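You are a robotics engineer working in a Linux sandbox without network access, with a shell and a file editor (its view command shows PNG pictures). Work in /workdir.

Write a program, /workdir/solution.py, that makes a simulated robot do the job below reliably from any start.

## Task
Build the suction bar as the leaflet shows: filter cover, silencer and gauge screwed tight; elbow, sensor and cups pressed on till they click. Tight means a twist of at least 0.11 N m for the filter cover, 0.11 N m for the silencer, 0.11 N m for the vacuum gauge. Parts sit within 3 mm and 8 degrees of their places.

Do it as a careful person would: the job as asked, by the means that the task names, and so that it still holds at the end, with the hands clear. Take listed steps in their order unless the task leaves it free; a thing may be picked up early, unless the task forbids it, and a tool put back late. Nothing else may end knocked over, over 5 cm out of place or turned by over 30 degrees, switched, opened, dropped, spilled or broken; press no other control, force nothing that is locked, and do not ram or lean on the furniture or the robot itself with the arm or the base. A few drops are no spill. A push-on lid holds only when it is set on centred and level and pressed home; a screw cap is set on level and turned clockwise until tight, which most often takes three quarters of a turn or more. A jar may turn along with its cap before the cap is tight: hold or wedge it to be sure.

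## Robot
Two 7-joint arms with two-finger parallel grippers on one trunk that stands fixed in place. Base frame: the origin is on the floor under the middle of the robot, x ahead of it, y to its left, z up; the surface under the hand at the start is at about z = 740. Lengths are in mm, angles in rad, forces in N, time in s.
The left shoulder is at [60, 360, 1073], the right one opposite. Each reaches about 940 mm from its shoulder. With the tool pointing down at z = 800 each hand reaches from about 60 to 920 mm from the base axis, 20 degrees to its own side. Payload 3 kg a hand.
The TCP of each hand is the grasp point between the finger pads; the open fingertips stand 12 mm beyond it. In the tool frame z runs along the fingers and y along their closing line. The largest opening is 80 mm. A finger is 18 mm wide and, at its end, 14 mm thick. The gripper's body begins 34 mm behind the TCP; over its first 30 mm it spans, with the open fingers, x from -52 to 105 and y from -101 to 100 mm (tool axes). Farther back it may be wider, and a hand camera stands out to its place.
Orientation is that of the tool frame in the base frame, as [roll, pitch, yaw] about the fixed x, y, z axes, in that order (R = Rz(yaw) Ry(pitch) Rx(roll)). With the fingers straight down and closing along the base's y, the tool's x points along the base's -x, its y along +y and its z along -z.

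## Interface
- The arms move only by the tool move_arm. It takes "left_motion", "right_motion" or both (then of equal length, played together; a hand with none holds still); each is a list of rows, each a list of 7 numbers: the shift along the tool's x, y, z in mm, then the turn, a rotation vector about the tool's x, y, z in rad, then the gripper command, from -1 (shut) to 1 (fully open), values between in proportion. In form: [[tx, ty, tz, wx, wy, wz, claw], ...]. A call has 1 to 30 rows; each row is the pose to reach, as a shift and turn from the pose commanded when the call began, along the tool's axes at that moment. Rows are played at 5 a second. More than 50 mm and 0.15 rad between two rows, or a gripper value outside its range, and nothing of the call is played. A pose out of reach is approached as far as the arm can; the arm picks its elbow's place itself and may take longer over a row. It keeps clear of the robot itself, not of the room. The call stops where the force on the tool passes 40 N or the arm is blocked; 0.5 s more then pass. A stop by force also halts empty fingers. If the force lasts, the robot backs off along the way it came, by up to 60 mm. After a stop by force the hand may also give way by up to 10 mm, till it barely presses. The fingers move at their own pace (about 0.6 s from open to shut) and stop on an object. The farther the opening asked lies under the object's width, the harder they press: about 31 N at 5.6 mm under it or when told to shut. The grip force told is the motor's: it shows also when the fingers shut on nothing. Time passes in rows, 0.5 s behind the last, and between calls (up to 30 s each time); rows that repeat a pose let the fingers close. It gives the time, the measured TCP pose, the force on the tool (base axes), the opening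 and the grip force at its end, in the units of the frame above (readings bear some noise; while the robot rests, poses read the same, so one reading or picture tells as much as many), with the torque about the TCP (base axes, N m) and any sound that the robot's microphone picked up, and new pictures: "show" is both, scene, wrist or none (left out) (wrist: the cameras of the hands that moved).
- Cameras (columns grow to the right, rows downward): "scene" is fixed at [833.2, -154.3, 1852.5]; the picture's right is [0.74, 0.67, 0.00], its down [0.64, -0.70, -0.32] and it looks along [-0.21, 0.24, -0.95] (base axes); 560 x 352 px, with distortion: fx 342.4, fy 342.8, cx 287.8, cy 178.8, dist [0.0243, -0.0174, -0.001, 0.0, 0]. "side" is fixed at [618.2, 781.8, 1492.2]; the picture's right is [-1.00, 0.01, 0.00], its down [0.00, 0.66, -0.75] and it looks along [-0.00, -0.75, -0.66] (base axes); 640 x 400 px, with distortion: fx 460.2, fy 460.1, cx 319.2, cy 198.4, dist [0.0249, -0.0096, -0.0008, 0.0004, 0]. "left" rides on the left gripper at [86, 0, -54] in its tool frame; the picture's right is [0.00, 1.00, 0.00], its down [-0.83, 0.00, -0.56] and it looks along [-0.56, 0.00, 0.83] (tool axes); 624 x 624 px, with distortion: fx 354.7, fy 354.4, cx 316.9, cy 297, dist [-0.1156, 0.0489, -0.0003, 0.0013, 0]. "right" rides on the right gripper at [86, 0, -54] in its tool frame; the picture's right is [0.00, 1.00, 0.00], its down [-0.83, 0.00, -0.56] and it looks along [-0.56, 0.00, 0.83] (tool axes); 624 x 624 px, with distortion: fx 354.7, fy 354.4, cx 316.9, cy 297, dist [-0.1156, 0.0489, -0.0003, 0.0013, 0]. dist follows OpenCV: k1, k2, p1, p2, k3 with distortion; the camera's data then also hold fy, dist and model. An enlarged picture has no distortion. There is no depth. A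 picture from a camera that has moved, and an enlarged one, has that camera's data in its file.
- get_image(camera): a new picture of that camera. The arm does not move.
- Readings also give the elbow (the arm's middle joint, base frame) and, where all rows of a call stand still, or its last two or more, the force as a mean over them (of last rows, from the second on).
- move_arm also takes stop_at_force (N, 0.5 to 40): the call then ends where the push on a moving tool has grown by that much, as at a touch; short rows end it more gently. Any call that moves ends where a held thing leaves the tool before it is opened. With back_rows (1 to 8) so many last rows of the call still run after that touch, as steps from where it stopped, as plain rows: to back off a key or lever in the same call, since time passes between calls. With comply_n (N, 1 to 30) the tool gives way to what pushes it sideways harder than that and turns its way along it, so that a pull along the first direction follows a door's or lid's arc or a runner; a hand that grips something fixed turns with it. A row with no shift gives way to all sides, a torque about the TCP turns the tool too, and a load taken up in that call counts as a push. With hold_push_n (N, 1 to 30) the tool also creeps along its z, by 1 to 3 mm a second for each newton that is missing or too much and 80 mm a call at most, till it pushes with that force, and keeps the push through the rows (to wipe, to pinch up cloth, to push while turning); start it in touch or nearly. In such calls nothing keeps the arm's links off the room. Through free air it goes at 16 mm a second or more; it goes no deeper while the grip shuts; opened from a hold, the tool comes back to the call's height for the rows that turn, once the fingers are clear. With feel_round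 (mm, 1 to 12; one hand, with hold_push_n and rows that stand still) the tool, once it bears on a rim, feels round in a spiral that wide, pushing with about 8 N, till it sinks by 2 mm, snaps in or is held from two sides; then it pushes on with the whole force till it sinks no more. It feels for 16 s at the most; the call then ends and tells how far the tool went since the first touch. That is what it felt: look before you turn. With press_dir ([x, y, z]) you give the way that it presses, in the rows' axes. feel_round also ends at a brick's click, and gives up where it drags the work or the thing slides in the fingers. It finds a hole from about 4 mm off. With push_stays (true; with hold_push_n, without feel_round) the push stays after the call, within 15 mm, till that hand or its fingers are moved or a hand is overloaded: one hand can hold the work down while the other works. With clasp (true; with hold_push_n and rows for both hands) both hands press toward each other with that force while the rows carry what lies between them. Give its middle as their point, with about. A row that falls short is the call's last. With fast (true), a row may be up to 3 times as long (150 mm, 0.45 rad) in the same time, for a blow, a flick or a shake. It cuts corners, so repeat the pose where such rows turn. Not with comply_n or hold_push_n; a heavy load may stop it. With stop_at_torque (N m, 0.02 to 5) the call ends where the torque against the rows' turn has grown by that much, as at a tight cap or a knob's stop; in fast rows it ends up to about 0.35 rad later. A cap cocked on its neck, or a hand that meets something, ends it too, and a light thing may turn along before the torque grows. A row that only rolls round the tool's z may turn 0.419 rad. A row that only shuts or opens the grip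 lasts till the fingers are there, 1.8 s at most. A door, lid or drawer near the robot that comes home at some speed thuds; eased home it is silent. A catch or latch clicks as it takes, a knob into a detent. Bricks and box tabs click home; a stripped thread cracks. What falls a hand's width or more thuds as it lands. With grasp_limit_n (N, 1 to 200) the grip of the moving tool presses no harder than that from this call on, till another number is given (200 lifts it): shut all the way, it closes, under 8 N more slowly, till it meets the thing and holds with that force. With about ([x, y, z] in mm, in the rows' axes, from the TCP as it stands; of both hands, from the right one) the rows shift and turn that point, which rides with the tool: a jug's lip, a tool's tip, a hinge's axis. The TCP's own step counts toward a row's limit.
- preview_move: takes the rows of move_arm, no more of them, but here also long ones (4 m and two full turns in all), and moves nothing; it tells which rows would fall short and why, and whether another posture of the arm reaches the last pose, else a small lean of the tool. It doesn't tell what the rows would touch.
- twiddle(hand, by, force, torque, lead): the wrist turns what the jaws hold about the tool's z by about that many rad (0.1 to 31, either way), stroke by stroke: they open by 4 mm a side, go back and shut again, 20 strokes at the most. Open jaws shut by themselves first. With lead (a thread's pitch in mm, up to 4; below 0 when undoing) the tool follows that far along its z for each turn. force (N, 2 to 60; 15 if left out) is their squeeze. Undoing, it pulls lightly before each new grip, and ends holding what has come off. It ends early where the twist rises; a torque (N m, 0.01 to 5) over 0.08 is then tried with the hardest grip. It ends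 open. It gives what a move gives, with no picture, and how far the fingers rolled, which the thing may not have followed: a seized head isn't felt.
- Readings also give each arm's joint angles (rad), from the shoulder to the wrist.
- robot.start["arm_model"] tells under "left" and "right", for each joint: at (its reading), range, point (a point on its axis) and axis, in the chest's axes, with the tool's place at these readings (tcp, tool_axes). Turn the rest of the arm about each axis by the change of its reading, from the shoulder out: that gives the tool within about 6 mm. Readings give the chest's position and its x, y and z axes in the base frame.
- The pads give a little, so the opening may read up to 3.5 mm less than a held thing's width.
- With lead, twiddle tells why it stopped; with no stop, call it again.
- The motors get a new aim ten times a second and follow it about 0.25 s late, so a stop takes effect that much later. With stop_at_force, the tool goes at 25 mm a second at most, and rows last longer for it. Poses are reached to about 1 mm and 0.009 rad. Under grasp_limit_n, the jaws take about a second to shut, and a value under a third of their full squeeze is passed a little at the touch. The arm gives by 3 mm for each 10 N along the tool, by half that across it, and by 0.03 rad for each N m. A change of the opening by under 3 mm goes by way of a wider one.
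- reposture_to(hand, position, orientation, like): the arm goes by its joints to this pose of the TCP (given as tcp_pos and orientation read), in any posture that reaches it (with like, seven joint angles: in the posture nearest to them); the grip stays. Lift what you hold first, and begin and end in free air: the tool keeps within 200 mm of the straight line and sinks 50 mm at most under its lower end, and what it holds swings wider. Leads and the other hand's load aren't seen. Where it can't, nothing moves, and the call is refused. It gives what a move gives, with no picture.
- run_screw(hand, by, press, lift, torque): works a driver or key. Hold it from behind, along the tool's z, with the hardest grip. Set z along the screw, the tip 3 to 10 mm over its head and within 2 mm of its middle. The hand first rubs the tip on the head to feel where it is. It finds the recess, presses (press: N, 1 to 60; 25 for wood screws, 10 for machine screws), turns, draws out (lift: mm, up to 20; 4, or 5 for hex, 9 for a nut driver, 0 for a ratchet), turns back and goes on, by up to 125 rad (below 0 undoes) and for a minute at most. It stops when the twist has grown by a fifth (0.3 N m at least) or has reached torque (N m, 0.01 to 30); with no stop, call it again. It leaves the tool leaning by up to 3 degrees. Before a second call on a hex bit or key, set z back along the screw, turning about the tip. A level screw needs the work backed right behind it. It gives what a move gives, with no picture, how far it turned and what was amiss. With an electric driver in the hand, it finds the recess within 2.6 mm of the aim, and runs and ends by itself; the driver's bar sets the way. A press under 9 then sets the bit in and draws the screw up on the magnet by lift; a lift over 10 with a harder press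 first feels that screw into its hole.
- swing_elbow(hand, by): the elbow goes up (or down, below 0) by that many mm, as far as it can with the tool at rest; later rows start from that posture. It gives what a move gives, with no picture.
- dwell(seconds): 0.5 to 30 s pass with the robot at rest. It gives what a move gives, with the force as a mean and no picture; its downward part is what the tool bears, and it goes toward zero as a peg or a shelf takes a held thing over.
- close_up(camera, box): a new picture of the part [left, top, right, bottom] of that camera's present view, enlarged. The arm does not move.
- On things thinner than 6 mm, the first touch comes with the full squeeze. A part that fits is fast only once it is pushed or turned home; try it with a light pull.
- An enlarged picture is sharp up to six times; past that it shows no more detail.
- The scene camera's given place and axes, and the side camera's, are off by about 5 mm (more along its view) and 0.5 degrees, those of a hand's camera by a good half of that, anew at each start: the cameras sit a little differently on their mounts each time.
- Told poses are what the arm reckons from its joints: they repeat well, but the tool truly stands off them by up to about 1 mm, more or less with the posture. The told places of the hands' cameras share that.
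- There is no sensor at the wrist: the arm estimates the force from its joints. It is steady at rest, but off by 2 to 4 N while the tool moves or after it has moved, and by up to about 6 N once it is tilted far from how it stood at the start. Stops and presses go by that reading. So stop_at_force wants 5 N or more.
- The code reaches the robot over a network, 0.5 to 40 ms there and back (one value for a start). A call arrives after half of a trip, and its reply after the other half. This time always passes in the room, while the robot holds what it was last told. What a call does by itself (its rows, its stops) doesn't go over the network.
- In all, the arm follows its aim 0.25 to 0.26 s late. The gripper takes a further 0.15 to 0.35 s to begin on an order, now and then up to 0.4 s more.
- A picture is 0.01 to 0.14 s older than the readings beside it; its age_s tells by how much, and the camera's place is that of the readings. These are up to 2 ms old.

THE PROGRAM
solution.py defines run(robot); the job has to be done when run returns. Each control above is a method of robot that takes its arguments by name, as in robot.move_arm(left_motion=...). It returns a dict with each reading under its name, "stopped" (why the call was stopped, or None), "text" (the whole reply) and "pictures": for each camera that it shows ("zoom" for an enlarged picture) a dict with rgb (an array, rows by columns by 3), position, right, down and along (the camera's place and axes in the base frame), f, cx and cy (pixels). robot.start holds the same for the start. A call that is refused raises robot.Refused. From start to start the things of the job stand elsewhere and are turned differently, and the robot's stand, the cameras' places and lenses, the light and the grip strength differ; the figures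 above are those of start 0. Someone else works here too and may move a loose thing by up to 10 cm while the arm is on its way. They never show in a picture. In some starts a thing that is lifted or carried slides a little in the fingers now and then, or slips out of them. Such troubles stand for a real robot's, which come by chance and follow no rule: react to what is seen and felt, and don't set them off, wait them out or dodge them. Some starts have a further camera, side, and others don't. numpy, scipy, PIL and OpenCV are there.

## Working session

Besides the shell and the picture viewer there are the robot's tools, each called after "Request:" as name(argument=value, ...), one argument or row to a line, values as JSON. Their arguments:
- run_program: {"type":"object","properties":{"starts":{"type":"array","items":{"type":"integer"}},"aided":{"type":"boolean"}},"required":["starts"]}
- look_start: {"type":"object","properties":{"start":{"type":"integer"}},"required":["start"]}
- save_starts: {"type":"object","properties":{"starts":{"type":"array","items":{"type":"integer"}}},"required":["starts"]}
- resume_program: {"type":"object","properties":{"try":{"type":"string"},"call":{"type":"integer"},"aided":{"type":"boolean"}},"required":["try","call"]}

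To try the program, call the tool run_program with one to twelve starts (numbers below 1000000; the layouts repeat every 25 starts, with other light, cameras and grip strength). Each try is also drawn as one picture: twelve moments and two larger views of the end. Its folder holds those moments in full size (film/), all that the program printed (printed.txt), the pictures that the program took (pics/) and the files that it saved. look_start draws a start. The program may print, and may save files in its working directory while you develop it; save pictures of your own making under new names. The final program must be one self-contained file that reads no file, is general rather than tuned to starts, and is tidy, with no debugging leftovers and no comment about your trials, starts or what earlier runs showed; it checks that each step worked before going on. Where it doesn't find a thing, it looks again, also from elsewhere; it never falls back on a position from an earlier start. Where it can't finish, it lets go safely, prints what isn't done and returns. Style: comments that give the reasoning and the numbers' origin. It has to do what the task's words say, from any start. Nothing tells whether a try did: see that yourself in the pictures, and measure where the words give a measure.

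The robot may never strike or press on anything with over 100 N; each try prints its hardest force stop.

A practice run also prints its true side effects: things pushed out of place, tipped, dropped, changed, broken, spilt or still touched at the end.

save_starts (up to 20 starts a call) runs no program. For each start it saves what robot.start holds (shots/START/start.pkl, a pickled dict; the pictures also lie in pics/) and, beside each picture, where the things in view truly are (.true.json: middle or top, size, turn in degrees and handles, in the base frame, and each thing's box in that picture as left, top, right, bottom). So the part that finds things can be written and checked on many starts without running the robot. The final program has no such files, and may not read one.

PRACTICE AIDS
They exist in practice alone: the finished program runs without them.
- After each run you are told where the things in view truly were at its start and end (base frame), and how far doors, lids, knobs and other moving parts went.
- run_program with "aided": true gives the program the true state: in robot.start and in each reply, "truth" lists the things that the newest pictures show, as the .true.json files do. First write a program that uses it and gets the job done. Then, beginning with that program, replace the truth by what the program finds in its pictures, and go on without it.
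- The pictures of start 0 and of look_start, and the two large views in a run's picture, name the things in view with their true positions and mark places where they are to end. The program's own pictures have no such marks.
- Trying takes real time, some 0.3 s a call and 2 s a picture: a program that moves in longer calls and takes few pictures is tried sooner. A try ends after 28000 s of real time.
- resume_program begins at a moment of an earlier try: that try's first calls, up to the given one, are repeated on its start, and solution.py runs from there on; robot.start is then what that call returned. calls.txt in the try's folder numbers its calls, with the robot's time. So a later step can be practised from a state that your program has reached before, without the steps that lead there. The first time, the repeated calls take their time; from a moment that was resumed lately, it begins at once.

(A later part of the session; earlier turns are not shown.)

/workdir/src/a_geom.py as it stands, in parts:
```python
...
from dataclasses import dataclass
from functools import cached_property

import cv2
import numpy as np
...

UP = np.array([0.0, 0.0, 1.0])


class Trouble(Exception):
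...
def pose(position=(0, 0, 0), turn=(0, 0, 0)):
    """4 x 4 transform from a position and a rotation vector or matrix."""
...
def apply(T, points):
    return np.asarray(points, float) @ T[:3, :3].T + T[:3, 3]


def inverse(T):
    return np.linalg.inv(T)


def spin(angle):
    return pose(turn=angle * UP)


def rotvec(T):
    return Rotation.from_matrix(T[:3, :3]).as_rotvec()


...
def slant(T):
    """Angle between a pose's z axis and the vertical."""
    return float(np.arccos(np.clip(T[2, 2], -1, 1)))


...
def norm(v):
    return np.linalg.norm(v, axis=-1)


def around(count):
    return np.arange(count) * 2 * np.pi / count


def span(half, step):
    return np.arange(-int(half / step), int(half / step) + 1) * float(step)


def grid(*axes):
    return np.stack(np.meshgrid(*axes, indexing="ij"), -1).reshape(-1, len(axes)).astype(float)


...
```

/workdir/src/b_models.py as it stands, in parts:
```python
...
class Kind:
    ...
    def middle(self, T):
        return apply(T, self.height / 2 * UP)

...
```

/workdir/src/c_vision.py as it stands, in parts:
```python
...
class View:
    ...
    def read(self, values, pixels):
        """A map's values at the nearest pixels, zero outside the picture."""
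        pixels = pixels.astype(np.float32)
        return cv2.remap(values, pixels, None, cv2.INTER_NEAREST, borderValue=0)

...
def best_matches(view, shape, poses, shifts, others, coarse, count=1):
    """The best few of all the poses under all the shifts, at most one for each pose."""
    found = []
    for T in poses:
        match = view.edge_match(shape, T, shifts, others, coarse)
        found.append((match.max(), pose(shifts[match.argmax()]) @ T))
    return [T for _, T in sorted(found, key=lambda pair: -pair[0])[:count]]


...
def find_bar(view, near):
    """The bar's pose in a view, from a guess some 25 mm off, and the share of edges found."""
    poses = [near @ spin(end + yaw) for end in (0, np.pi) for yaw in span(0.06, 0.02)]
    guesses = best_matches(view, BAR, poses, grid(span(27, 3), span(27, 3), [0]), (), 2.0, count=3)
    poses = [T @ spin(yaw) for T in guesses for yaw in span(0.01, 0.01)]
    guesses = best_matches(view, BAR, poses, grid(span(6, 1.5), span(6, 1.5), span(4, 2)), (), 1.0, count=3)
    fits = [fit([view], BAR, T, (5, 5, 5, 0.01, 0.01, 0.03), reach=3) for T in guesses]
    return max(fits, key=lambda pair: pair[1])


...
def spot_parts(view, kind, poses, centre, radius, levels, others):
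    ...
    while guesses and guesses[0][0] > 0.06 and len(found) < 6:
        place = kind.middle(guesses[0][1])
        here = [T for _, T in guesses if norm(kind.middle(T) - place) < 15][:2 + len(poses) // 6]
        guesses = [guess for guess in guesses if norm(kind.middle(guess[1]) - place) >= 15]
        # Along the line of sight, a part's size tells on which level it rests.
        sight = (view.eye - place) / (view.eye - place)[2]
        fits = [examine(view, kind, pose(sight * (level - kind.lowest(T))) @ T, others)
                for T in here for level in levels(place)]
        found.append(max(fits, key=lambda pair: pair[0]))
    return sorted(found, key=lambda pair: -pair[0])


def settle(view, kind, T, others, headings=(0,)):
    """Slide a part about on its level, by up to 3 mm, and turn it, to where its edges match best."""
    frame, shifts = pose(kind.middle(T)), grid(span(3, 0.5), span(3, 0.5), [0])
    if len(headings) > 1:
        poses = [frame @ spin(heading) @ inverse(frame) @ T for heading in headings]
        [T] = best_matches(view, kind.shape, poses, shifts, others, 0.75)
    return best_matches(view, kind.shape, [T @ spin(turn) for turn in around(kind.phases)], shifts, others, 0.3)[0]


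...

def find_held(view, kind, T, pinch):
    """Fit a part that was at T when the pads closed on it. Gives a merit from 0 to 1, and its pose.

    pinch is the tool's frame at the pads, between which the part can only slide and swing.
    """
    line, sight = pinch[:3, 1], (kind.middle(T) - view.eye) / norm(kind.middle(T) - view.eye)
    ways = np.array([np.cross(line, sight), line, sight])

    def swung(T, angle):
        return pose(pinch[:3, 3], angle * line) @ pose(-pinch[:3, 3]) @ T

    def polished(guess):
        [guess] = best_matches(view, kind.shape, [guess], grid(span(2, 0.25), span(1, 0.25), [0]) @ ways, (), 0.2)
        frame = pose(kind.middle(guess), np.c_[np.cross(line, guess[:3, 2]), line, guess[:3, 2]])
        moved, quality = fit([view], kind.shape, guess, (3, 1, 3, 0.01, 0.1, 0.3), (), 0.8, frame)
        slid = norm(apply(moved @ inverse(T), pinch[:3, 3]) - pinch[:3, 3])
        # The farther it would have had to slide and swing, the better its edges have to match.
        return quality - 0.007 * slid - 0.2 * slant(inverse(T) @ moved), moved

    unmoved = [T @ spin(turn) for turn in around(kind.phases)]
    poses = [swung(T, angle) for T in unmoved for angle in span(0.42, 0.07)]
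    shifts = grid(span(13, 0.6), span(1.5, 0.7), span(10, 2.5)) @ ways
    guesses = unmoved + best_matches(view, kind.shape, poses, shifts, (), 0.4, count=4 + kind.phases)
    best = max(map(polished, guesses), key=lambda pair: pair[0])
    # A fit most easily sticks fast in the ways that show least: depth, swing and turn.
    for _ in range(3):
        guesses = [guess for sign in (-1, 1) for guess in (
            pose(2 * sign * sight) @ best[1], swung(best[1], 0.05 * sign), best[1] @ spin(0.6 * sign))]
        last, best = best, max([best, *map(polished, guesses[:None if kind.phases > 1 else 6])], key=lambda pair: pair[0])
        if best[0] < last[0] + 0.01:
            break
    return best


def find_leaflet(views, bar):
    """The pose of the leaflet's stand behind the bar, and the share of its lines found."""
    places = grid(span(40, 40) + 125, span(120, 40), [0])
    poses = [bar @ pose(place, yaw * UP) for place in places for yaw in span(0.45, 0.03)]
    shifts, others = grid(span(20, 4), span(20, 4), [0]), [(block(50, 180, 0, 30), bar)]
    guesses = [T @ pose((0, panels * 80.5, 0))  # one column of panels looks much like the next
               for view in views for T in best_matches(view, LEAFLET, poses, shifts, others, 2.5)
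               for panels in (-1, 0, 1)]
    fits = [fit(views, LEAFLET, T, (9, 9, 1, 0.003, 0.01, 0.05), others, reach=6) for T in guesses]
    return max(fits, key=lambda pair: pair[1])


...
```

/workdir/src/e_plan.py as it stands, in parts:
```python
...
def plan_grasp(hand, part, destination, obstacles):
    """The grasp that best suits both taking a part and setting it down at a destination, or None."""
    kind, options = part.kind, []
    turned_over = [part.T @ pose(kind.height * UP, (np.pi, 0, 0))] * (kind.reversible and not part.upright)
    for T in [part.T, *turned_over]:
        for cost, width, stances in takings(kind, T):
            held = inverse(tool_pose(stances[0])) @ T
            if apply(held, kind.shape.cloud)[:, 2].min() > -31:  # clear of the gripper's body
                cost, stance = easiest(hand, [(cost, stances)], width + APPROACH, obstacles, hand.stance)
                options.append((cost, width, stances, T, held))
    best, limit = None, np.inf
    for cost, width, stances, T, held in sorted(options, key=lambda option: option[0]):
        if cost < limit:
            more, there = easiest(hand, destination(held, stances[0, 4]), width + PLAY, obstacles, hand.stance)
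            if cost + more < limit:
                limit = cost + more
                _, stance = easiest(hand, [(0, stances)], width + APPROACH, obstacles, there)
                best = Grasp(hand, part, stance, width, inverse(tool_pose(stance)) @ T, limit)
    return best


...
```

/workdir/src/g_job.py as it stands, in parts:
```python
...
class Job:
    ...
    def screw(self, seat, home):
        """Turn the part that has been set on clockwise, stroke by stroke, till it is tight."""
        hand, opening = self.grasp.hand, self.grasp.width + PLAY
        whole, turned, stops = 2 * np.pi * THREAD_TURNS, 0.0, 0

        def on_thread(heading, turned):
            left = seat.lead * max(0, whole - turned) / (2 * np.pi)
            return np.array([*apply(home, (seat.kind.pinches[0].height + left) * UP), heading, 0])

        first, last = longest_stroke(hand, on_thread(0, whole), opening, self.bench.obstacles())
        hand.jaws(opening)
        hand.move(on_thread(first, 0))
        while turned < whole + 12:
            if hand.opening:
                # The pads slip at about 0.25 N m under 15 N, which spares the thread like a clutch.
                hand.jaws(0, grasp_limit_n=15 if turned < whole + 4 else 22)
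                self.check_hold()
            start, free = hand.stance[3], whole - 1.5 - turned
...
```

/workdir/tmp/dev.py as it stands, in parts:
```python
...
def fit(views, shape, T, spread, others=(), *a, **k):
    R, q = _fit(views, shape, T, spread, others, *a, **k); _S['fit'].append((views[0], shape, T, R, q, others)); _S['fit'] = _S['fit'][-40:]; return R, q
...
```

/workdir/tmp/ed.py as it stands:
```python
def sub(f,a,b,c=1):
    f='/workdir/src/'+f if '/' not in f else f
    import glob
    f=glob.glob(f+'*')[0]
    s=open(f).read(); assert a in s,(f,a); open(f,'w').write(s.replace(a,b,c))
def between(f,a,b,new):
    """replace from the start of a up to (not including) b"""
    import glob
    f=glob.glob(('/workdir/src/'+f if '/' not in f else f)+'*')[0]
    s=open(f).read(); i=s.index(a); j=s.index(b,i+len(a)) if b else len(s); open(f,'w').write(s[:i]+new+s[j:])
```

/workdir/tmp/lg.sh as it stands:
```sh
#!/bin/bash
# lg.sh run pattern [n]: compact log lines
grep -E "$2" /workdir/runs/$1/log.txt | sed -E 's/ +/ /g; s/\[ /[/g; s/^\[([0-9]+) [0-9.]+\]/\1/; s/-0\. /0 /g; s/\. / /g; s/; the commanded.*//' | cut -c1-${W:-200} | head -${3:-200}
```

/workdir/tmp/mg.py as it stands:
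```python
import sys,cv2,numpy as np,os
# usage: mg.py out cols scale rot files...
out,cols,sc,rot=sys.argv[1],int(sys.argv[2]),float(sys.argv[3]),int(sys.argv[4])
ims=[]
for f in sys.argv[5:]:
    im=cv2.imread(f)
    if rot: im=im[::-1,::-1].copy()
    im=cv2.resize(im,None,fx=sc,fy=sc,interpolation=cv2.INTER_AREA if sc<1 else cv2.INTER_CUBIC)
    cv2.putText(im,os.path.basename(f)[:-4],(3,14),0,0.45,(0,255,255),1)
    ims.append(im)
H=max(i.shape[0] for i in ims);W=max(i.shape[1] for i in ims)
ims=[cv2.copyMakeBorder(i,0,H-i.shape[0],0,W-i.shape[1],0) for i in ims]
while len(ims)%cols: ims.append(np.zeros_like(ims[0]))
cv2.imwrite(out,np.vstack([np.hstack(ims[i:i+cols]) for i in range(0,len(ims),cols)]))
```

```bash
cd /workdir && python - <<'EOF'
exec(open('tmp/ed.py').read())
between('c_','def find_held(','def find_leaflet(','''def find_held(view, kind, T, pinch):
    """Fit a part that was at T when the pads closed on it. Gives a merit from 0 to 1, and its pose.

    pinch is the tool's frame at the pads, between which the part can only slide and swing.
    """
    line, sight = pinch[:3, 1], (kind.middle(T) - view.eye) / norm(kind.middle(T) - view.eye)
    ways = np.array([np.cross(line, sight), line, sight])

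    def polished(guess):
        [guess] = best_matches(view, kind.shape, [guess], grid(span(2, 0.25), span(1, 0.25), [0]) @ ways, (), 0.2)
        frame = pose(kind.middle(guess), np.c_[np.cross(line, guess[:3, 2]), line, guess[:3, 2]])
        moved, quality = fit([view], kind.shape, guess, (3, 1, 3, 0.01, 0.1, 0.3), (), 0.8, frame)
        slid = norm(apply(moved @ inverse(T), pinch[:3, 3]) - pinch[:3, 3])
        # The farther it would have had to slide and swing, the better its edges have to match.
        return quality - 0.007 * slid - 0.2 * slant(inverse(T) @ moved), moved

    unmoved = [T @ spin(turn) for turn in around(kind.phases)]
    poses = [turn_about(pinch[:3, 3], swing * line) @ guess for guess in unmoved for swing in span(0.42, 0.07)]
    shifts = grid(span(13, 0.6), span(1.5, 0.7), span(10, 2.5)) @ ways
    best = max(map(polished, unmoved + best_matches(view, kind.shape, poses, shifts, (), 0.4, count=6)), key=first)
    # A fit sticks fast most easily in what shows least, so depth, swing and turn are shaken up.
    for number, (depth, swing, turn) in enumerate(np.random.default_rng(0).normal(0, (4, 0.15, 1), (100, 3))):
        if number >= 10 and best[0] > 0.77:
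            break
        shaken = pose(depth * sight) @ turn_about(kind.middle(best[1]), swing * line) @ best[1]
        best = max(best, polished(shaken @ spin(turn * (kind.phases > 1))), key=first)
    return best


''')
sub('a_','''def rotvec(T):''','''def turn_about(point, turn):
    return pose(point, turn) @ pose(-point)


def rotvec(T):''')
sub('a_','''from functools import cached_property
''','''from functools import cached_property
from operator import itemgetter
''')
sub('a_','''UP = np.array([0.0, 0.0, 1.0])
''','''UP = np.array([0.0, 0.0, 1.0])
first, second = itemgetter(0), itemgetter(1)
''')
import re,glob
for f in glob.glob('src/*.py'):
    s=open(f).read()
    s=s.replace('key=lambda pair: pair[0]','key=first').replace('key=lambda pair: pair[1]','key=second').replace('key=lambda pair: -pair[0]','key=first, reverse=True').replace('key=lambda option: option[0]','key=first')
    s=s.replace('first, last = longest','start_at, last = longest') if 0 else s
    open(f,'w').write(s)
sub('c_','''    frame, shifts = pose(kind.middle(T)), grid(span(3, 0.5), span(3, 0.5), [0])
    if len(headings) > 1:
        poses = [frame @ spin(heading) @ inverse(frame) @ T for heading in headings]''','''    shifts = grid(span(3, 0.5), span(3, 0.5), [0])
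    if len(headings) > 1:
        poses = [turn_about(kind.middle(T), heading * UP) @ T for heading in headings]''')
EOF
grep -n "first\b" src/*.py | grep -v "key=first" | cut -c1-150; SEED=1 python tmp/b_held.py '015*' spring 2>&1 | tail -60
```

```text
src/a_geom.py:22:first, second = itemgetter(0), itemgetter(1)
src/b_models.py:88:    patches: list              # its colours, the most telling one first
src/b_models.py:89:    pinches: list              # the best one first
src/c_vision.py:176:    of frame; reach is how many mm its edges may be off at first. Gives the pose, and the share
src/c_vision.py:296:    """Parts of a kind within about radius of centre, as (merit, pose), the best first.
src/d_hand.py:31:    """Fingers and body as boxes in the tool's frame; the first two are the fingertips."""
src/d_hand.py:140:        for first in range(0, len(rows), 30):
src/d_hand.py:141:            moves = [inverse(self.aim) @ tool_pose(row) for row in rows[first:first + 30]]
src/g_job.py:133:        first, last = longest_stroke(hand, on_thread(0, whole), opening, self.bench.obstacles())
src/g_job.py:135:        hand.move(on_thread(first, 0))
src/g_job.py:157:                if hand.roll_to(on_thread(first, turned)):
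src/g_job.py:176:        # The nearer parts go first, as the farther seats need the lean that reaches the farther parts.
src/g_job.py:179:    def attempt(self, seat, first):
src/g_job.py:183:            bench.search(kind, fallen=not first)
src/g_job.py:185:        # What is half on, or has fallen, comes first, as it may be in the way.
src/g_job.py:235:                    self.attempt(seat, first=number == 0)
015_1 75 spring q 0.72 0.69 d [ 1.8  0.5 -0.4  0.2] pert [ 2.2  0.  -1.9  0.5] true [ 0.5  0.2 -1.5] 0 0
015_13 73 spring q 0.71 0.62 d [ 1.8  0.7 -0.4  0.2] pert [ 2.1  0.1 -1.9  0.9] true [-0.1  0.5 -2.2] 1 0
015_16 31 spring q 0.82 0.67 d [ 0.5  0.9 -0.5  0.1] pert [-5.1 -0.4  4.3 -2.6] true [-0.6 -0.2 -0.1] 0 0
015_16 64 spring q 0.80 0.76 d [ 2.2  0.5 -2.6  6.4] pert [ 0.1  0.1 -0.  -0.2] true [-1.1 -0.4  0. ] 6 6
015_16 69 spring q 0.80 0.78 d [ 2.5  0.1 -3.4  6.1] pert [-0.  0.  0.  0.] true [-0.6  0.2 -0.5] 6 6
015_16 73 spring q 0.80 0.74 d [ 2.6 -0.2 -3.2  7.5] pert [ 0.1  0.  -0.   0. ] true [-0.7 -0.2  0.4] 7 7
015_16 100 spring q 0.76 0.73 d [ 1.  -1.2 -1.9  0.5] pert [ 0.1 -0.  -0.1  0. ] true [-1.5  0.5 -2.1] 0 1
015_22 37 spring q 0.66 0.76 d [  8.3   0.9  -5.3 -17.1] pert [-0.2 -0.1  0.1  3. ] true [-1.6 -0.7  0.4] 1 3
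015_22 56 spring q 0.64 0.61 d [-8.   0.1  2.2 14.8] pert [ 3.   0.4 -3.4  3.4] true [-12.2  -2.    5. ] 20 15
015_22 57 spring q 0.71 0.63 d [ 0.5 -0.2  0.1 -2. ] pert [ 3.8 -0.1 -2.7 -3.7] true [-7.6 -1.3  2.5] 20 16
015_22 70 spring q 0.83 0.67 d [ 0.9  0.8 -0.1 -0.5] pert [-5.2 -0.6  4.3  6.4] true [-1.2 -0.9  0.4] 1 1
015_22 98 spring q 0.83 0.79 d [-1.9  1.5  0.1  0. ] pert [-0.   0.  -0.  -0.1] true [-1.2 -1.1  0.1] 0 0
015_22 112 spring q 0.74 0.77 d [ 1.9 -1.2 -2.   0.2] pert [ 1.3  0.  -1.2  0.4] true [-1.5  0.7 -2.8] 0 0
spring             25 q min 0.64 med [0.8  1.35 0.23 0.12 0.23 1.93] max [ 9.9 17.1  6.8  6.4] mean d [ 0.5  0.3 -0.7  0.7]
```

```bash
cd /workdir && sed -i 's/key=first/key=FIRST/g; s/key=second/key=SECOND/g; s/^first, second = /FIRST, SECOND = /' src/*.py && python - <<'EOF'
exec(open('tmp/ed.py').read())
between('c_','    # A fit sticks fast most','    return best','''    # A fit sticks fast most easily in what shows least, so those ways are shaken up till it convinces.
    shakes = np.random.default_rng(0).normal(0, (5, 0.13, 2, 1.2 * (kind.phases > 1)), (120, 4))
    for number, (depth, swing, slide, turn) in enumerate(shakes):
        if number >= 10 and best[0] > 0.77:
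            break
        shaken = pose(depth * sight) @ turn_about(kind.middle(best[1]), swing * line) @ best[1]
        best = max(best, polished(shaken @ pose(slide * UP, turn * UP)), key=FIRST)
''')
EOF
(SEED=1 python tmp/b_held.py '015*' spring > tmp/o1.txt 2>&1 &  SEED=2 python tmp/b_held.py '015*' spring > tmp/o2.txt 2>&1; wait); cat tmp/o1.txt tmp/o2.txt
```

```text
015_1 75 spring q 0.76 0.68 d [ 2.5  0.6 -1.1  0.4] pert [ 0.4 -0.  -0.4  0. ] true [ 0.4  0.3 -2.6] 0 1
015_13 73 spring q 0.70 0.62 d [ 1.7  0.6 -0.3  0.7] pert [-6.3  0.6 -0.9  9.4] true [-0.3  0.4 -2.1] 1 1
015_16 64 spring q 0.81 0.76 d [ 2.2  0.5 -2.7  6.4] pert [ 0.  0. -0. -0.] true [-1.1 -0.4  0. ] 6 6
015_16 69 spring q 0.82 0.79 d [ 2.5  0.1 -3.4  6. ] pert [-0.  0. -0. -0.] true [-0.6  0.2 -0.5] 6 6
015_16 73 spring q 0.80 0.73 d [ 2.7 -0.2 -3.2  7.4] pert [-0.  -0.  -0.   0.1] true [-0.7 -0.2  0.4] 7 7
015_16 100 spring q 0.76 0.74 d [ 2.3 -1.2 -3.   1. ] pert [-0.  0.  0. -0.] true [-1.8  0.8 -3.9] 0 1
015_22 37 spring q 0.63 0.79 d [-0.3  0.7 -1.7  2.8] pert [  8.5   0.1  -3.5 -17. ] true [-5.3  0.3  3.4] 1 17
015_22 51 spring q 0.80 0.63 d [ 0.5  0.5  0.1 -0.5] pert [-3.3 -0.3  4.8 -7.3] true [-1.3 -0.5  0.6] 0 1
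015_22 56 spring q 0.64 0.63 d [-8.   0.1  2.2 14.8] pert [ 0.  -0.  -0.1  0.2] true [-12.2  -2.    5. ] 20 15
015_22 57 spring q 0.72 0.70 d [-0.1 -0.3  0.9 -3.2] pert [ 4.8  0.  -4.7  5.3] true [-8.7 -1.4  3.1] 20 15
015_22 98 spring q 0.83 0.81 d [-1.9  1.6  0.1 -0.1] pert [-0.1  0.   0.   0. ] true [-1.2 -1.1  0. ] 0 0
015_22 112 spring q 0.74 0.75 d [ 2.4 -1.2 -2.4  0.4] pert [ 0.9  0.  -0.8  0.2] true [-1.7  0.8 -3.4] 0 1
spring             25 q min 0.63 med [0.81 1.38 0.47 0.07 0.09 3.74] max [ 8.3 14.8  9.2 17. ] mean d [ 0.3  0.3 -0.6  1.5]
015_1 75 spring q 0.76 0.73 d [ 2.5  0.6 -1.1  0.4] pert [-4.5 -0.3 -2.4  9.5] true [ 0.4  0.3 -2.6] 0 1
015_16 64 spring q 0.81 0.82 d [ 2.2  0.5 -2.7  6.4] pert [-0. -0. -0.  0.] true [-1.1 -0.4  0. ] 6 6
015_16 69 spring q 0.82 0.77 d [ 2.5  0.1 -3.4  6. ] pert [ 0.  0. -0.  0.] true [-0.6  0.2 -0.5] 6 6
015_16 73 spring q 0.80 0.72 d [ 2.7 -0.2 -3.2  7.4] pert [-0.   0.  -0.1  0.1] true [-0.7 -0.2  0.4] 7 7
015_16 100 spring q 0.76 0.72 d [ 2.3 -1.2 -3.   1. ] pert [-1.2  0.   1.  -0.6] true [-1.8  0.8 -3.9] 0 1
015_22 37 spring q 0.63 0.72 d [-0.3  0.7 -1.7  2.8] pert [  8.5   0.1  -3.5 -17. ] true [-5.3  0.3  3.4] 1 17
015_22 51 spring q 0.80 0.63 d [ 0.5  0.5  0.1 -0.5] pert [-4.2  0.1  4.4 -3.6] true [-1.3 -0.5  0.6] 0 1
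015_22 56 spring q 0.64 0.69 d [-8.   0.1  2.2 14.8] pert [ 1.   0.1 -1.1 -1. ] true [-12.2  -2.    5. ] 20 15
015_22 57 spring q 0.72 0.64 d [-0.1 -0.3  0.9 -3.2] pert [-2.6 -0.1  2.6 -0.5] true [-8.7 -1.4  3.1] 20 15
015_22 70 spring q 0.83 0.61 d [ 0.9  0.8 -0.1 -0.5] pert [-3.6 -0.3  4.1 -7.3] true [-1.2 -0.9  0.4] 1 1
015_22 98 spring q 0.83 0.78 d [-1.9  1.6  0.1 -0.1] pert [-0.  0.  0. -0.] true [-1.2 -1.1  0. ] 0 0
015_22 112 spring q 0.74 0.72 d [ 2.4 -1.2 -2.4  0.4] pert [ 0.3 -0.  -0.3  0. ] true [-1.7  0.8 -3.4] 0 1
spring             25 q min 0.63 med [0.81 1.38 0.47 0.13 0.11 3.76] max [ 8.3 14.8  9.2 17. ] mean d [ 0.3  0.3 -0.6  1.5]
```

```bash
cd /workdir && for r in 1 16 22; do tmp/lg.sh 015_start$r 'SET |== SEAT' | grep -A1 -E 'cover|silencer|gauge|sensor|elbow' | grep -v '^--' | paste - - ; done; W=150 tmp/lg.sh 015_start1 '^\[2(4[89]|5|6|7|8[0-5])'
```

```text
184 == SEAT 10 filter cover	195 SET foot-home [-0.3 -0.2 4.6] [23 0.]
240 == SEAT 11 silencer	251 SET foot-home [-0.4 -0.1 6 ] [74.9 -0.2]
273 == SEAT 12 gauge	285 SET foot-home [-0.1 -0.8 5.6] [101.2 0.6]
329 == SEAT 13 sensor	345 SET foot-home [-0.6 0 0.8] [0.5 0.2]
348 == SEAT 14 elbow	360 SET foot-home [0.9 0.2 0.2] [-176.7 0.3]
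189 == SEAT 10 filter cover	201 SET foot-home [-0.8 -0.4 6.9] [26 0.7]
246 == SEAT 11 silencer	257 SET foot-home [-0.3 -0.2 6.5] [75.1 0.5]
279 == SEAT 12 gauge	292 SET foot-home [-0.3 -0.5 4.9] [101 1.2]
333 == SEAT 13 sensor	349 SET foot-home [-0.4 0.2 0.6] [-0.1 0.2]
352 == SEAT 14 elbow	364 SET foot-home [0.6 0.1 0.5] [-177.4 0.2]
240 == SEAT 10 filter cover	251 SET foot-home [-0.2 0.8 4.7] [23.1 0 ]
292 == SEAT 11 silencer	303 SET foot-home [0.3 0.9 5.6] [74.9 -0.2]
325 == SEAT 12 gauge	337 SET foot-home [-1.3 0.1 2.7] [100.8 0.7]
380 == SEAT 13 sensor	384 == SEAT 13 sensor
413 == SEAT 13 sensor	429 SET foot-home [-0.7 0.1 1.3] [0 0.5]
432 == SEAT 14 elbow	444 SET foot-home [0 0.2 -1.1] [-177.7 0.9]
248 LBAR q 0.78 [-0.6 -1.5 -0.4 0.1 0.2 0.1]
249 HELD silencer tool d [1.1 1.3 -0.2 0 0 0 ] q 0.84 0.42 0.38 0.57 free [1.9 1.2 -2 0 -1.9 1.6] 
250 mv l 1 [788.3 49.3 842.3] yaw -1.83 F [0 -1.6 0.7] Mz 0.14 w 29.4 24.9 
251 mv l 1 [787.9 48.8 815.1] yaw -1.83 F [-6.2 -0.1 5 ] Mz 0.13 w 29.4 25.1 {'stop_at_force': 14.0} 
251 SET foot-home [-0.4 -0.1 6 ] [74.9 -0.2]
252 mv l 1 [787.8 48.8 815.1] yaw -1.83 F [-1.5 -1.1 -1.3] Mz 0.12 w 37.4 0.0 
253 mv l 1 [786.7 49.2 813.4] yaw -1.83 F [-0.8 -1.7 -1.2] Mz 0.07 w 37.4 0.1 
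254 mv l 1 [787.5 48.8 813.7] yaw -1.83 F [4.3 -3.3 -1.6] Mz 0.07 w 29.6 14.6 {'grasp_limit_n': 15} 
255 mv l 13 [788.8 49.2 812.4] yaw -0.56 F [2.8 -1.8 -1.4] Mz 0.05 w 29.6 14.9 
256 mv l 1 [787.4 48.6 811.9] yaw -0.56 F [0.6 -1.9 -1 ] Mz 0.02 w 36.7 0.1 
257 mv l 13 [785.6 49.1 812.5] yaw -1.83 F [0.9 -2.1 -2.6] Mz 0.04 w 36.7 0.1 
258 mv l 1 [787.4 48.4 812.3] yaw -1.83 F [9.8 -6.4 -1.1] Mz 0.07 w 29.4 14.7 {'grasp_limit_n': 15} 
259 mv l 13 [788.9 49.1 811.2] yaw -0.56 F [10.1 -4.3 -2.2] Mz 0.02 w 29.3 14.5 
260 mv l 1 [789 49.1 811.3] yaw -0.56 F [-1.4 -3 -1.5] Mz 0.04 w 37.2 0.0 
261 mv l 13 [783.7 48 811 ] yaw -1.82 F [-0.9 -2.1 -0.3] Mz 0.06 w 37.2 0.1 
262 mv l 1 [787.3 48 811.4] yaw -1.84 F [13.6 -7.1 -1.9] Mz 0.05 w 29.6 13.9 {'grasp_limit_n': 15} 
263 mv l 13 [789.5 48.8 810.4] yaw -0.57 F [6.9 -8 -1 ] Mz 0.05 w 29.6 14.2 
264 mv l 1 [789.5 48.8 810.5] yaw -0.57 F [-2 -3.7 -0.4] Mz 0.07 w 36.7 0.0 
265 mv l 13 [784.6 49.8 809.9] yaw -1.83 F [1.5 -2 -2.8] Mz 0.1 w 36.7 0.0 
266 mv l 1 [787.7 48.7 810.1] yaw -1.83 F [13.7 -7.8 -0.5] Mz 0.03 w 29.3 13.8 {'grasp_limit_n': 15} 
267 mv l 6 [787.4 50.4 809.6] yaw 2.12 F [-0.9 2.4 -2.5] Mz 0.06 w 29.3 13.9 
268 mv l 27 [788.7 50.4 809.1] yaw 0.69 F [0.5 -0.2 -2.2] Mz -0.05 w 29.3 13.9 {'stop_at_torque': 0.17} STOP stopped in row 16 (left hand): the torque
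269 mv l 13 [788.8 50.4 809.1] yaw 0.67 F [-0.6 -1.5 -3.1] Mz -0.05 w 29.3 14.9 {'stop_at_torque': 0.17} STOP stopped in row 2 (left hand): the torque
270 mv l 6 [786.2 49 809.3] yaw 0.33 F [-1.5 -1.5 -1.2] Mz 0.13 w 29.6 15.1 
271 mv l 1 [787.3 48.9 810.3] yaw 0.32 F [-0.7 -2.6 -1.5] Mz -0.02 w 36.7 0.1 {'grasp_limit_n': 200} 
272 mv l 3 [787.1 49.2 850.2] yaw 0.32 F [-0.7 -1.3 -2.5] Mz 0.05 w 36.7 0.1 
273 SEATED silencer True q 0.93 [0.6 -0.3 1.8 0 0.2 -1.3] all 0.93 0.93 
273 == SEAT 12 gauge
273 PLAN right cost 3.7 [623.4 -19.8 776.1] [220 0.] w 40 uplean -0
274 mv l 14 [560.6 478.2 984.5] yaw 0.95 F [-0.5 -2.3 -1 ] Mz 0.09 w 36.7 0.0 
275 mv r 13 [622.9 -18.4 830.1] yaw 0.70 F [-0.3 0.4 0.7] Mz 0.0 w 54.0 0.1 
276 spot gauge 0.3s 0.80 [623.8 -19.5 748.2] s0
276 RELOC gauge 0.80 [623.8 -19.5 764.2] [0.3 0.3 0.2 0 0.1 1 ] 
277 mv r 3 [623.7 -19.3 802.2] yaw 0.52 F [1.1 -0.2 0.1] Mz 0.09 w 54.0 0.1 
278 mv r 1 [623.3 -19.6 780.2] yaw 0.53 F [0.3 0.3 0.2] Mz 0.07 w 54.0 0.1 {'stop_at_force': 10.0} 
279 mv r 1 [623.4 -19.7 780.4] yaw 0.53 F [1.1 0.4 -0.4] Mz 0.03 w 39.1 24.8 
280 mv r 2 [622.9 -19.7 804.9] yaw 0.53 F [1.1 0.6 -1.1] Mz -0.07 w 39.1 25.2 
281 mv r 21 [786.7 -31.1 826.7] yaw -1.38 F [1.3 0.8 -0.8] Mz -0.12 w 39.1 25.2 
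282 LBAR q 0.71 [0.3 -0.2 -0.1 0 0.2 -0.1]
283 HELD gauge tool d [0.5 -0.2 -0.7 -0.2 -0.5 0 ] q 0.81 0.81 0.56 0.47 free [0.6 -0.2 -0.8 -0.2 -0.4 -0.7] 
284 mv r 1 [787.2 -30.9 820.4] yaw -1.38 F [0.7 1.5 -0.7] Mz -0.23 w 39.1 24.5 
285 mv r 1 [787.8 -31.5 810.1] yaw -1.38 F [-4.5 -1.6 6.8] Mz 0.0 w 39.1 25.0 {'stop_at_force': 14.0} 
285 SET foot-home [-0.1 -0.8 5.6] [101.2 0.6]
```

```bash
cd /workdir && sed -n '250,256p' runs/015_start1/calls.txt | cut -c1-160; for r in 1 16 22; do tmp/lg.sh 015_start$r 'SEATED (cover|silencer|gauge|sensor|elbow)' | cut -c1-70; done; W=150 tmp/lg.sh 015_start1 '^\[3(3[6-9]|4[0-5])'; cat > solution.py <<'EOF'
import numpy as np
np.set_printoptions(precision=2,suppress=True,linewidth=200)
def run(robot):
    c=2*37/80-1
    def show(t,r): print(t,'%.1f'%r['clock'],np.array(r['left_tcp_pos']),np.array(r['left_orientation']),np.array(r['left_contact_force']),np.array(r['left_joint angles']))
    show('start',robot.start)
    for n,tot in ((13,5.0),(13,5.0),(25,5.0)):
        for s in (1,-1):
            show(f'roll {n} {s}',robot.move_arm(left_motion=[[0,0,0,0,0,s*tot*(i+1)/n,c] for i in range(n)]))
            show('   dwell',robot.dwell(seconds=1.0))
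EOF
```

```text
250 372.2 s move_arm
251 373.9 s move_arm
252 375.5 s move_arm
253 376.3 s move_arm
254 377.6 s move_arm
255 380.8 s move_arm
256 381.9 s move_arm
240 SEATED cover True q 0.96 [-0.4 -0.2 0.4 -0.2 0 -0.7] all 0.96 0.96
273 SEATED silencer True q 0.93 [0.6 -0.3 1.8 0 0.2 -1.3] all 0.93 0.9
329 SEATED gauge True q 0.94 [0.1 -0.4 0.7 0.2 0 -0.1] all 0.94 0.94 
348 SEATED sensor True q 0.94 [-0.7 0.2 0.9 0 -0.7 0.3] all 0.94 0.49 
363 SEATED elbow True q 0.81 [1.1 -0.7 0.6 0 0 2.7] all 0.81 0.66 0.60
246 SEATED cover True q 0.96 [-0.1 0.5 0.4 0.1 -0.2 1.2] all 0.96 0.96
279 SEATED silencer True q 0.91 [1.2 -0.4 2 -0.1 0.3 1.7] all 0.91 0.4
333 SEATED gauge True q 0.95 [-1.5 0.4 0 0.1 -0.3 0.5] all 0.95 0.26 
352 SEATED sensor True q 0.58 [-0.4 -0.1 -0.6 -0.2 -1.1 1.8] all 0.57 
367 SEATED elbow True q 0.78 [1 0.1 0.7 0 -0.1 2.1] all 0.78 0.66 0.64
292 SEATED cover True q 0.96 [0.8 0.6 0.7 -0.1 -0.1 -0.2] all 0.96 0.9
325 SEATED silencer True q 0.92 [0.7 0.5 0.8 -0.1 -0.1 -2.7] all 0.92 
378 SEATED gauge False q 0.38 [0.3 0.2 -2.4 0 1 2.1] all 0.38 0.29 
380 SEATED gauge True q 0.91 [-0.9 -0.9 0.1 0 0.1 -1.2] all 0.91 0.31 
432 SEATED sensor True q 0.95 [-0.7 0 1.6 0.1 -0.8 0.1] all 0.95 0.38 
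447 SEATED elbow True q 0.85 [0 0.5 0 -0.1 -0.2 3.2] all 0.85 0.74 0.6
336 mv r 10 [788.7 -99.5 816.7] yaw -3.14 F [0.6 -0.4 0.9] Mz 0.04 w 29.4 25.2 
337 LBAR q 0.89 [-0.3 0.2 -0.3 0.1 0 -0.1]
338 HELD sensor tool d [0.4 0 0.4 0 -0.5 -0.1] q 0.88 0.88 0.70 0.88 free [0.4 0 0.4 0 -0.5 -0.1] 
339 mv r 1 [788.6 -99.2 812 ] yaw -3.14 F [1.4 1.3 0.5] Mz 0.0 w 29.4 25.3 
340 mv r 1 [788.2 -99.4 805.9] yaw -3.14 F [-0.4 0.8 0.2] Mz -0.06 w 29.4 24.4 {'stop_at_force': 14.0} STOP stopped in row 1 (right hand): the force o
341 mv r 2 [788.9 -99.9 816.6] yaw -3.14 F [2.1 -0.2 -0.1] Mz -0.2 w 29.4 25.0 
342 LBAR q 0.90 [-0.5 0.2 -0.3 0.1 0 -0.1]
343 HELD sensor tool d [-0.2 0.1 -0.7 0 0 0.1] q 0.88 0.88 0.68 0.88 free [-0.2 0.2 -0.6 0 0 0.1] 
344 mv r 1 [789.1 -99.9 810.9] yaw -3.14 F [0.8 0.3 -0.4] Mz -0.06 w 29.4 25.2 
345 mv r 1 [787.6 -99.7 799.9] yaw -3.13 F [-3.6 -0.7 4 ] Mz -0.02 w 29.4 25.1 {'stop_at_force': 14.0} STOP stopped in row 1 (right hand): the force o
345 SET foot-home [-0.6 0 0.8] [0.5 0.2]
```

Request:
resume_program(
  try="015_start1",
  call=253,
)

```text
start 1: the program ran to its end; ended at 409 s after 12 calls; force stops 0; side effects: none; picture: runs/016_start1/film.png
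truly, at the start (base frame, mm): coil spring middle [748.0, 339.0, 763.0], turned -76.0 degrees; brass bush middle [761.0, 289.0, 757.0], turned -76.0 degrees; coil spring middle [793.0, 350.0, 763.0], turned -76.0 degrees; brass bush middle [806.0, 300.0, 757.0], turned -76.0 degrees; coil spring middle [837.0, 362.0, 763.0], turned -76.0 degrees; brass bush middle [850.0, 311.0, 757.0], turned -76.0 degrees; coil spring middle [882.0, 373.0, 763.0], turned -76.0 degrees; brass bush middle [895.0, 323.0, 757.0], turned -76.0 degrees; white filter middle [652.0, 218.0, 761.0], turned -97.0 degrees; ejector cartridge middle [638.0, 99.0, 766.0], turned -97.0 degrees; suction cup middle [754.0, -227.0, 765.0], turned -77.0 degrees; suction cup middle [842.0, -207.0, 765.0], turned -77.0 degrees; suction cup middle [771.0, -303.0, 765.0], turned -77.0 degrees; suction cup middle [859.0, -283.0, 765.0], turned -77.0 degrees; air elbow middle [660.0, 283.0, 763.0], turned -97.0 degrees; filter cover middle [645.0, 158.0, 769.0], turned -97.0 degrees
truly, at the end (base frame, mm): coil spring middle [834.0, 185.0, 789.0], turned -96.0 degrees; brass bush middle [834.0, 185.0, 813.0], turned -86.0 degrees; coil spring middle [834.0, 95.0, 789.0], turned -103.0 degrees; brass bush middle [834.0, 95.0, 813.0], turned -106.0 degrees; coil spring middle [834.0, 4.0, 789.0], turned -96.0 degrees; brass bush middle [834.0, 4.0, 813.0], turned -76.0 degrees; coil spring middle [834.0, -86.0, 789.0], turned -115.0 degrees; brass bush middle [834.0, -86.0, 813.0], turned -126.0 degrees; white filter middle [788.0, 132.0, 793.0], turned -128.0 degrees; ejector cartridge middle [788.0, 50.0, 788.0], turned -86.0 degrees; suction cup middle [754.0, -227.0, 765.0], turned -77.0 degrees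; suction cup middle [842.0, -207.0, 765.0], turned -77.0 degrees; suction cup middle [771.0, -303.0, 765.0], turned -77.0 degrees; suction cup middle [859.0, -283.0, 765.0], turned -77.0 degrees; air elbow middle [659.0, 283.0, 763.0], turned -97.0 degrees; filter cover middle [788.0, 132.0, 792.0], turned -64.0 degrees
start 376.3 [786.6  49.3 813.3] [ 3.14  0.   -1.83] [-0.8 -1.7 -1.2] [ 0.48  1.18 -0.16  0.87  0.16  1.11  1.66]
roll 13 1 379.4 [787.2  49.3 813.4] [-3.14  0.   -0.56] [-0.6 -0.9 -1.4] [ 0.16  1.24  0.52  0.85 -0.54  1.16 -3.13]
   dwell 381.0 [786.9  49.  813.5] [-3.14  0.   -0.55] [-1.2 -0.9 -1.1] [ 0.16  1.23  0.52  0.85 -0.53  1.16 -3.12]
roll 13 -1 384.1 [787.3  49.1 813.8] [ 3.14  0.01 -1.83] [ 0.6 -2.5 -2.4] [ 0.5   1.18 -0.18  0.87  0.18  1.11  1.66]
   dwell 385.6 [787.2  49.  813.8] [ 3.14  0.01 -1.84] [ 0.4 -2.3 -2.4] [ 0.5   1.18 -0.18  0.87  0.18  1.11  1.65]
roll 13 1 388.8 [786.9  49.  813.5] [-3.14  0.   -0.56] [ 0.   0.7 -1.2] [ 0.16  1.23  0.5   0.85 -0.52  1.16 -3.13]
   dwell 390.3 [786.8  49.  813.5] [-3.14  0.   -0.55] [ 0.1 -0.7  0. ] [ 0.17  1.23  0.5   0.85 -0.52  1.16 -3.12]
roll 13 -1 393.7 [787.5  48.6 812.9] [ 3.14  0.   -1.83] [ 0.1 -2.  -2.6] [ 0.5   1.19 -0.19  0.85  0.19  1.12  1.65]
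   dwell 395.2 [787.6  48.7 813.4] [ 3.14  0.   -1.84] [-0.4 -1.  -1.5] [ 0.5   1.19 -0.19  0.85  0.19  1.12  1.65]
roll 25 1 400.8 [787.2  49.4 813.6] [-3.14  0.   -0.56] [-2.1 -1.4 -1.8] [ 0.17  1.23  0.49  0.85 -0.51  1.15 -3.13]
   dwell 402.3 [787.1  49.3 813.8] [-3.14  0.   -0.55] [-1.9 -2.5 -2. ] [ 0.17  1.23  0.49  0.85 -0.51  1.15 -3.12]
roll 25 -1 407.9 [787.5  49.1 813.8] [-3.14 -0.   -1.83] [ 0.1 -2.  -2.7] [ 0.5   1.18 -0.2   0.86  0.2   1.11  1.64]
   dwell 409.4 [787.5  49.1 813.8] [-3.14  0.   -1.84] [ 0.  -2.3 -2.8] [ 0.5   1.18 -0.2   0.86  0.2   1.11  1.64]
```

```bash
cd /workdir && W=260 tmp/lg.sh 015_start16 '^\[3(4[1-9])'; W=260 tmp/lg.sh 015_start22 '^\[(39[4-9]|40[0-9]|42[0-9])' | grep -v LBAR | sed 's/stopped in row//; s/(right hand): the force on the tool//'; python tmp/mg.py tmp/a.png 3 0.7 1 runs/015_start1/o33*_held_sensor.jpg runs/015_start1/o34*_held_sensor.jpg runs/015_start1/o*_seated_sensor.jpg
```

```text
341 LBAR q 0.90 [-1.4 0.3 -0.7 0.1 0 -0.1]
342 HELD sensor tool d [0.2 -0.5 -0.2 -0.1 -0.6 0.2] q 0.89 0.89 0.73 0.62 free [0.2 -0.5 -0.2 -0.1 -0.6 0.2] 
343 mv r 1 [787.5 -100.1 811.9] yaw 3.14 F [0.1 1.6 1.6] Mz -0.05 w 29.4 23.4 
344 mv r 1 [787.2 -100.2 806.3] yaw 3.14 F [-0.9 1.7 2.5] Mz 0.05 w 29.4 23.3 {'stop_at_force': 14.0} STOP stopped in row 1 (right hand): the force on the tool changed by as much as was asked
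345 mv r 1 [787.6 -99.5 815.9] yaw 3.14 F [0.3 1.5 1.4] Mz -0.18 w 29.4 23.4 
346 LBAR q 0.89 [-1.6 0.4 -0.8 0.1 0 -0.1]
347 HELD sensor tool d [0.2 0.5 0.1 0 0 -0.1] q 0.88 0.89 0.67 0.52 free [0.3 0.5 0.1 0 0 -0.1] 
348 mv r 1 [787.2 -100.2 811.5] yaw 3.14 F [-0.1 0.2 1.3] Mz 0.05 w 29.4 22.6 
349 mv r 1 [786.6 -100 799.9] yaw 3.14 F [0.4 1.4 -2.2] Mz 0.09 w 29.4 23.3 {'stop_at_force': 14.0} STOP stopped in row 1 (right hand): the force on the tool changed by as much as was asked
349 SET foot-home [-0.4 0.2 0.6] [-0.1 0.2]
395 HELD sensor tool d [0.4 -1.1 0.1 -0.2 -0.3 0.5] q 0.90 0.90 0.57 0.64 free [0.4 -1 0.1 -0.2 -0.3 0.5] 
396 mv r 1 [788.4 -99.3 812.6] yaw -3.14 F [1.2 0.2 -0.9] Mz 0.0 w 29.4 26.2 
397 mv r 1 [788.4 -99.2 806.5] yaw -3.14 F [0.4 -0.7 -0.1] Mz 0.03 w 29.4 25.9 {'stop_at_force': 14.0} STOP  1  changed by as much as was asked
398 mv r 2 [788.9 -99.8 816.6] yaw -3.14 F [-0.1 -0.2 -1 ] Mz -0.01 w 29.4 26.1 
400 HELD sensor tool d [-0.6 0.3 -1 0 -0.1 -0.3] q 0.88 0.87 0.87 0.87 free [-0.6 0.3 -1 0 -0.1 -0.3] 
401 mv r 1 [787.7 -100.1 809 ] yaw -3.14 F [0.6 0.7 -0.8] Mz 0.03 w 29.4 26.1 
402 mv r 1 [787.2 -99.7 804.3] yaw -3.14 F [0.2 0.1 -1.9] Mz 0.05 w 29.4 26.1 {'stop_at_force': 14.0} STOP  1  changed by as much as was asked
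403 mv r 2 [788.6 -100.3 816 ] yaw 3.14 F [0.9 0 -3 ] Mz 0.01 w 29.4 26.1 
405 HELD sensor tool d [0.3 0.1 0.4 0 0 -0.1] q 0.89 0.89 0.71 0.90 free [0.3 0.1 0.4 0 0 -0.1] 
406 mv r 1 [787.7 -99.6 810.6] yaw 3.14 F [0.6 -0.7 -2.3] Mz -0.03 w 29.4 26.0 
407 mv r 1 [787.1 -99.6 804.6] yaw 3.14 F [-1.5 0.3 -2.8] Mz 0.1 w 29.4 26.2 {'stop_at_force': 14.0} STOP  1  changed by as much as was asked
408 mv r 2 [788.4 -100.2 815.8] yaw 3.14 F [-1.1 0.4 -3.6] Mz -0.06 w 29.4 25.8 
408 TROUBLE it does not go onto its seat
409 HELD sensor tool d [-0.3 -0.2 -0.1 -0.1 0 0.1] q 0.90 0.90 0.72 0.90 free [-0.3 -0.2 0 -0.1 0 0.1] 
420 mv r 11 [788.7 -99.9 817.3] yaw 3.14 F [-1.9 1.3 0.1] Mz 0.03 w 29.4 25.7 
422 HELD sensor tool d [-0.2 -1 0.3 0 -0.2 -0.2] q 0.90 0.69 0.90 0.62 free [-0.2 -1 0.3 0 -0.2 -0.2] 
423 mv r 1 [788.1 -98.4 812.3] yaw 3.14 F [-1.5 0.6 -1 ] Mz 0.17 w 29.4 25.9 
424 mv r 1 [789.8 -98.3 806.8] yaw -3.14 F [-1.3 -1.3 -0.5] Mz 0.01 w 29.4 26.0 {'stop_at_force': 14.0} STOP  1  changed by as much as was asked
425 mv r 2 [787.7 -99.4 817.3] yaw 3.14 F [-0.7 0.2 -1.9] Mz -0.02 w 29.4 26.4 
427 HELD sensor tool d [-0.4 0.2 -1 -0.1 -0.2 0.2] q 0.88 0.88 0.66 0.88 free [-0.4 0.2 -1 -0.1 -0.2 0.2] 
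428 mv r 1 [786.4 -100.3 810.9] yaw 3.14 F [-0.3 0.7 -0.6] Mz 0.08 w 29.4 25.9 
429 mv r 1 [786.5 -99.7 800 ] yaw -3.14 F [0 0.4 -0.7] Mz 0.03 w 29.4 25.5 {'stop_at_force': 14.0} STOP  1  changed by as much as was asked
429 SET foot-home [-0.7 0.1 1.3] [0 0.5]
```

View /workdir/tmp/a.png

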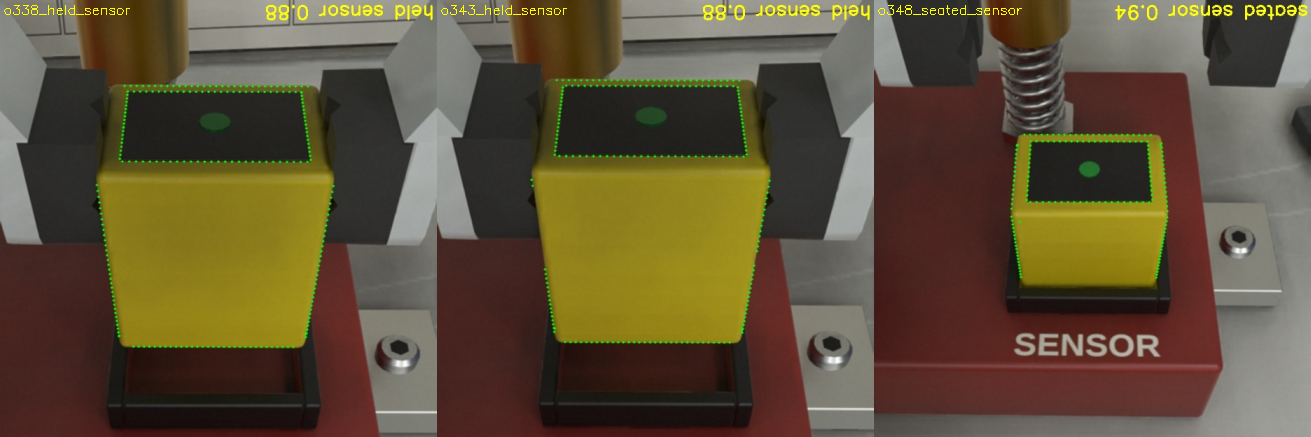

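```bash
cd /workdir && cat > solution.py <<'EOF'
import numpy as np
np.set_printoptions(precision=2,suppress=True,linewidth=200)
def run(robot):
    def show(t,r): print(t,'%.1f'%r['clock'],np.array(r['right_tcp_pos']),np.array(r['right_orientation']),np.array(r['right_contact_force']),r['right_gripper_width'],r.get('stopped'),r.get('heard'))
    show('start',robot.start)
    Z=[0,0,0,0,0,0,-1]
    show('up',robot.move_arm(right_motion=[[-1.5,1,-4,0,0,0,-1]]))
    show('down',robot.move_arm(right_motion=[[0,0,1.5*(i+1),0,0,0,-1] for i in range(7)],stop_at_force=7))
    r=robot.move_arm(right_motion=[Z]*2,hold_push_n=12,feel_round=3.5,press_dir=[0,0,1]); show('feel',r); print(r['text'][:700]); print([k for k in r if not k.startswith(('left','right'))])
    show('still',robot.move_arm(right_motion=[Z]*2))
    show('down',robot.move_arm(right_motion=[[0,0,2*(i+1),0,0,0,-1] for i in range(5)],stop_at_force=20))
    show('open',robot.move_arm(right_motion=[[0,0,0,0,0,0,0]]))
    show('up',robot.move_arm(right_motion=[[0,0,-30,0,0,0,0]]))
EOF
```

```text
(no output)
```

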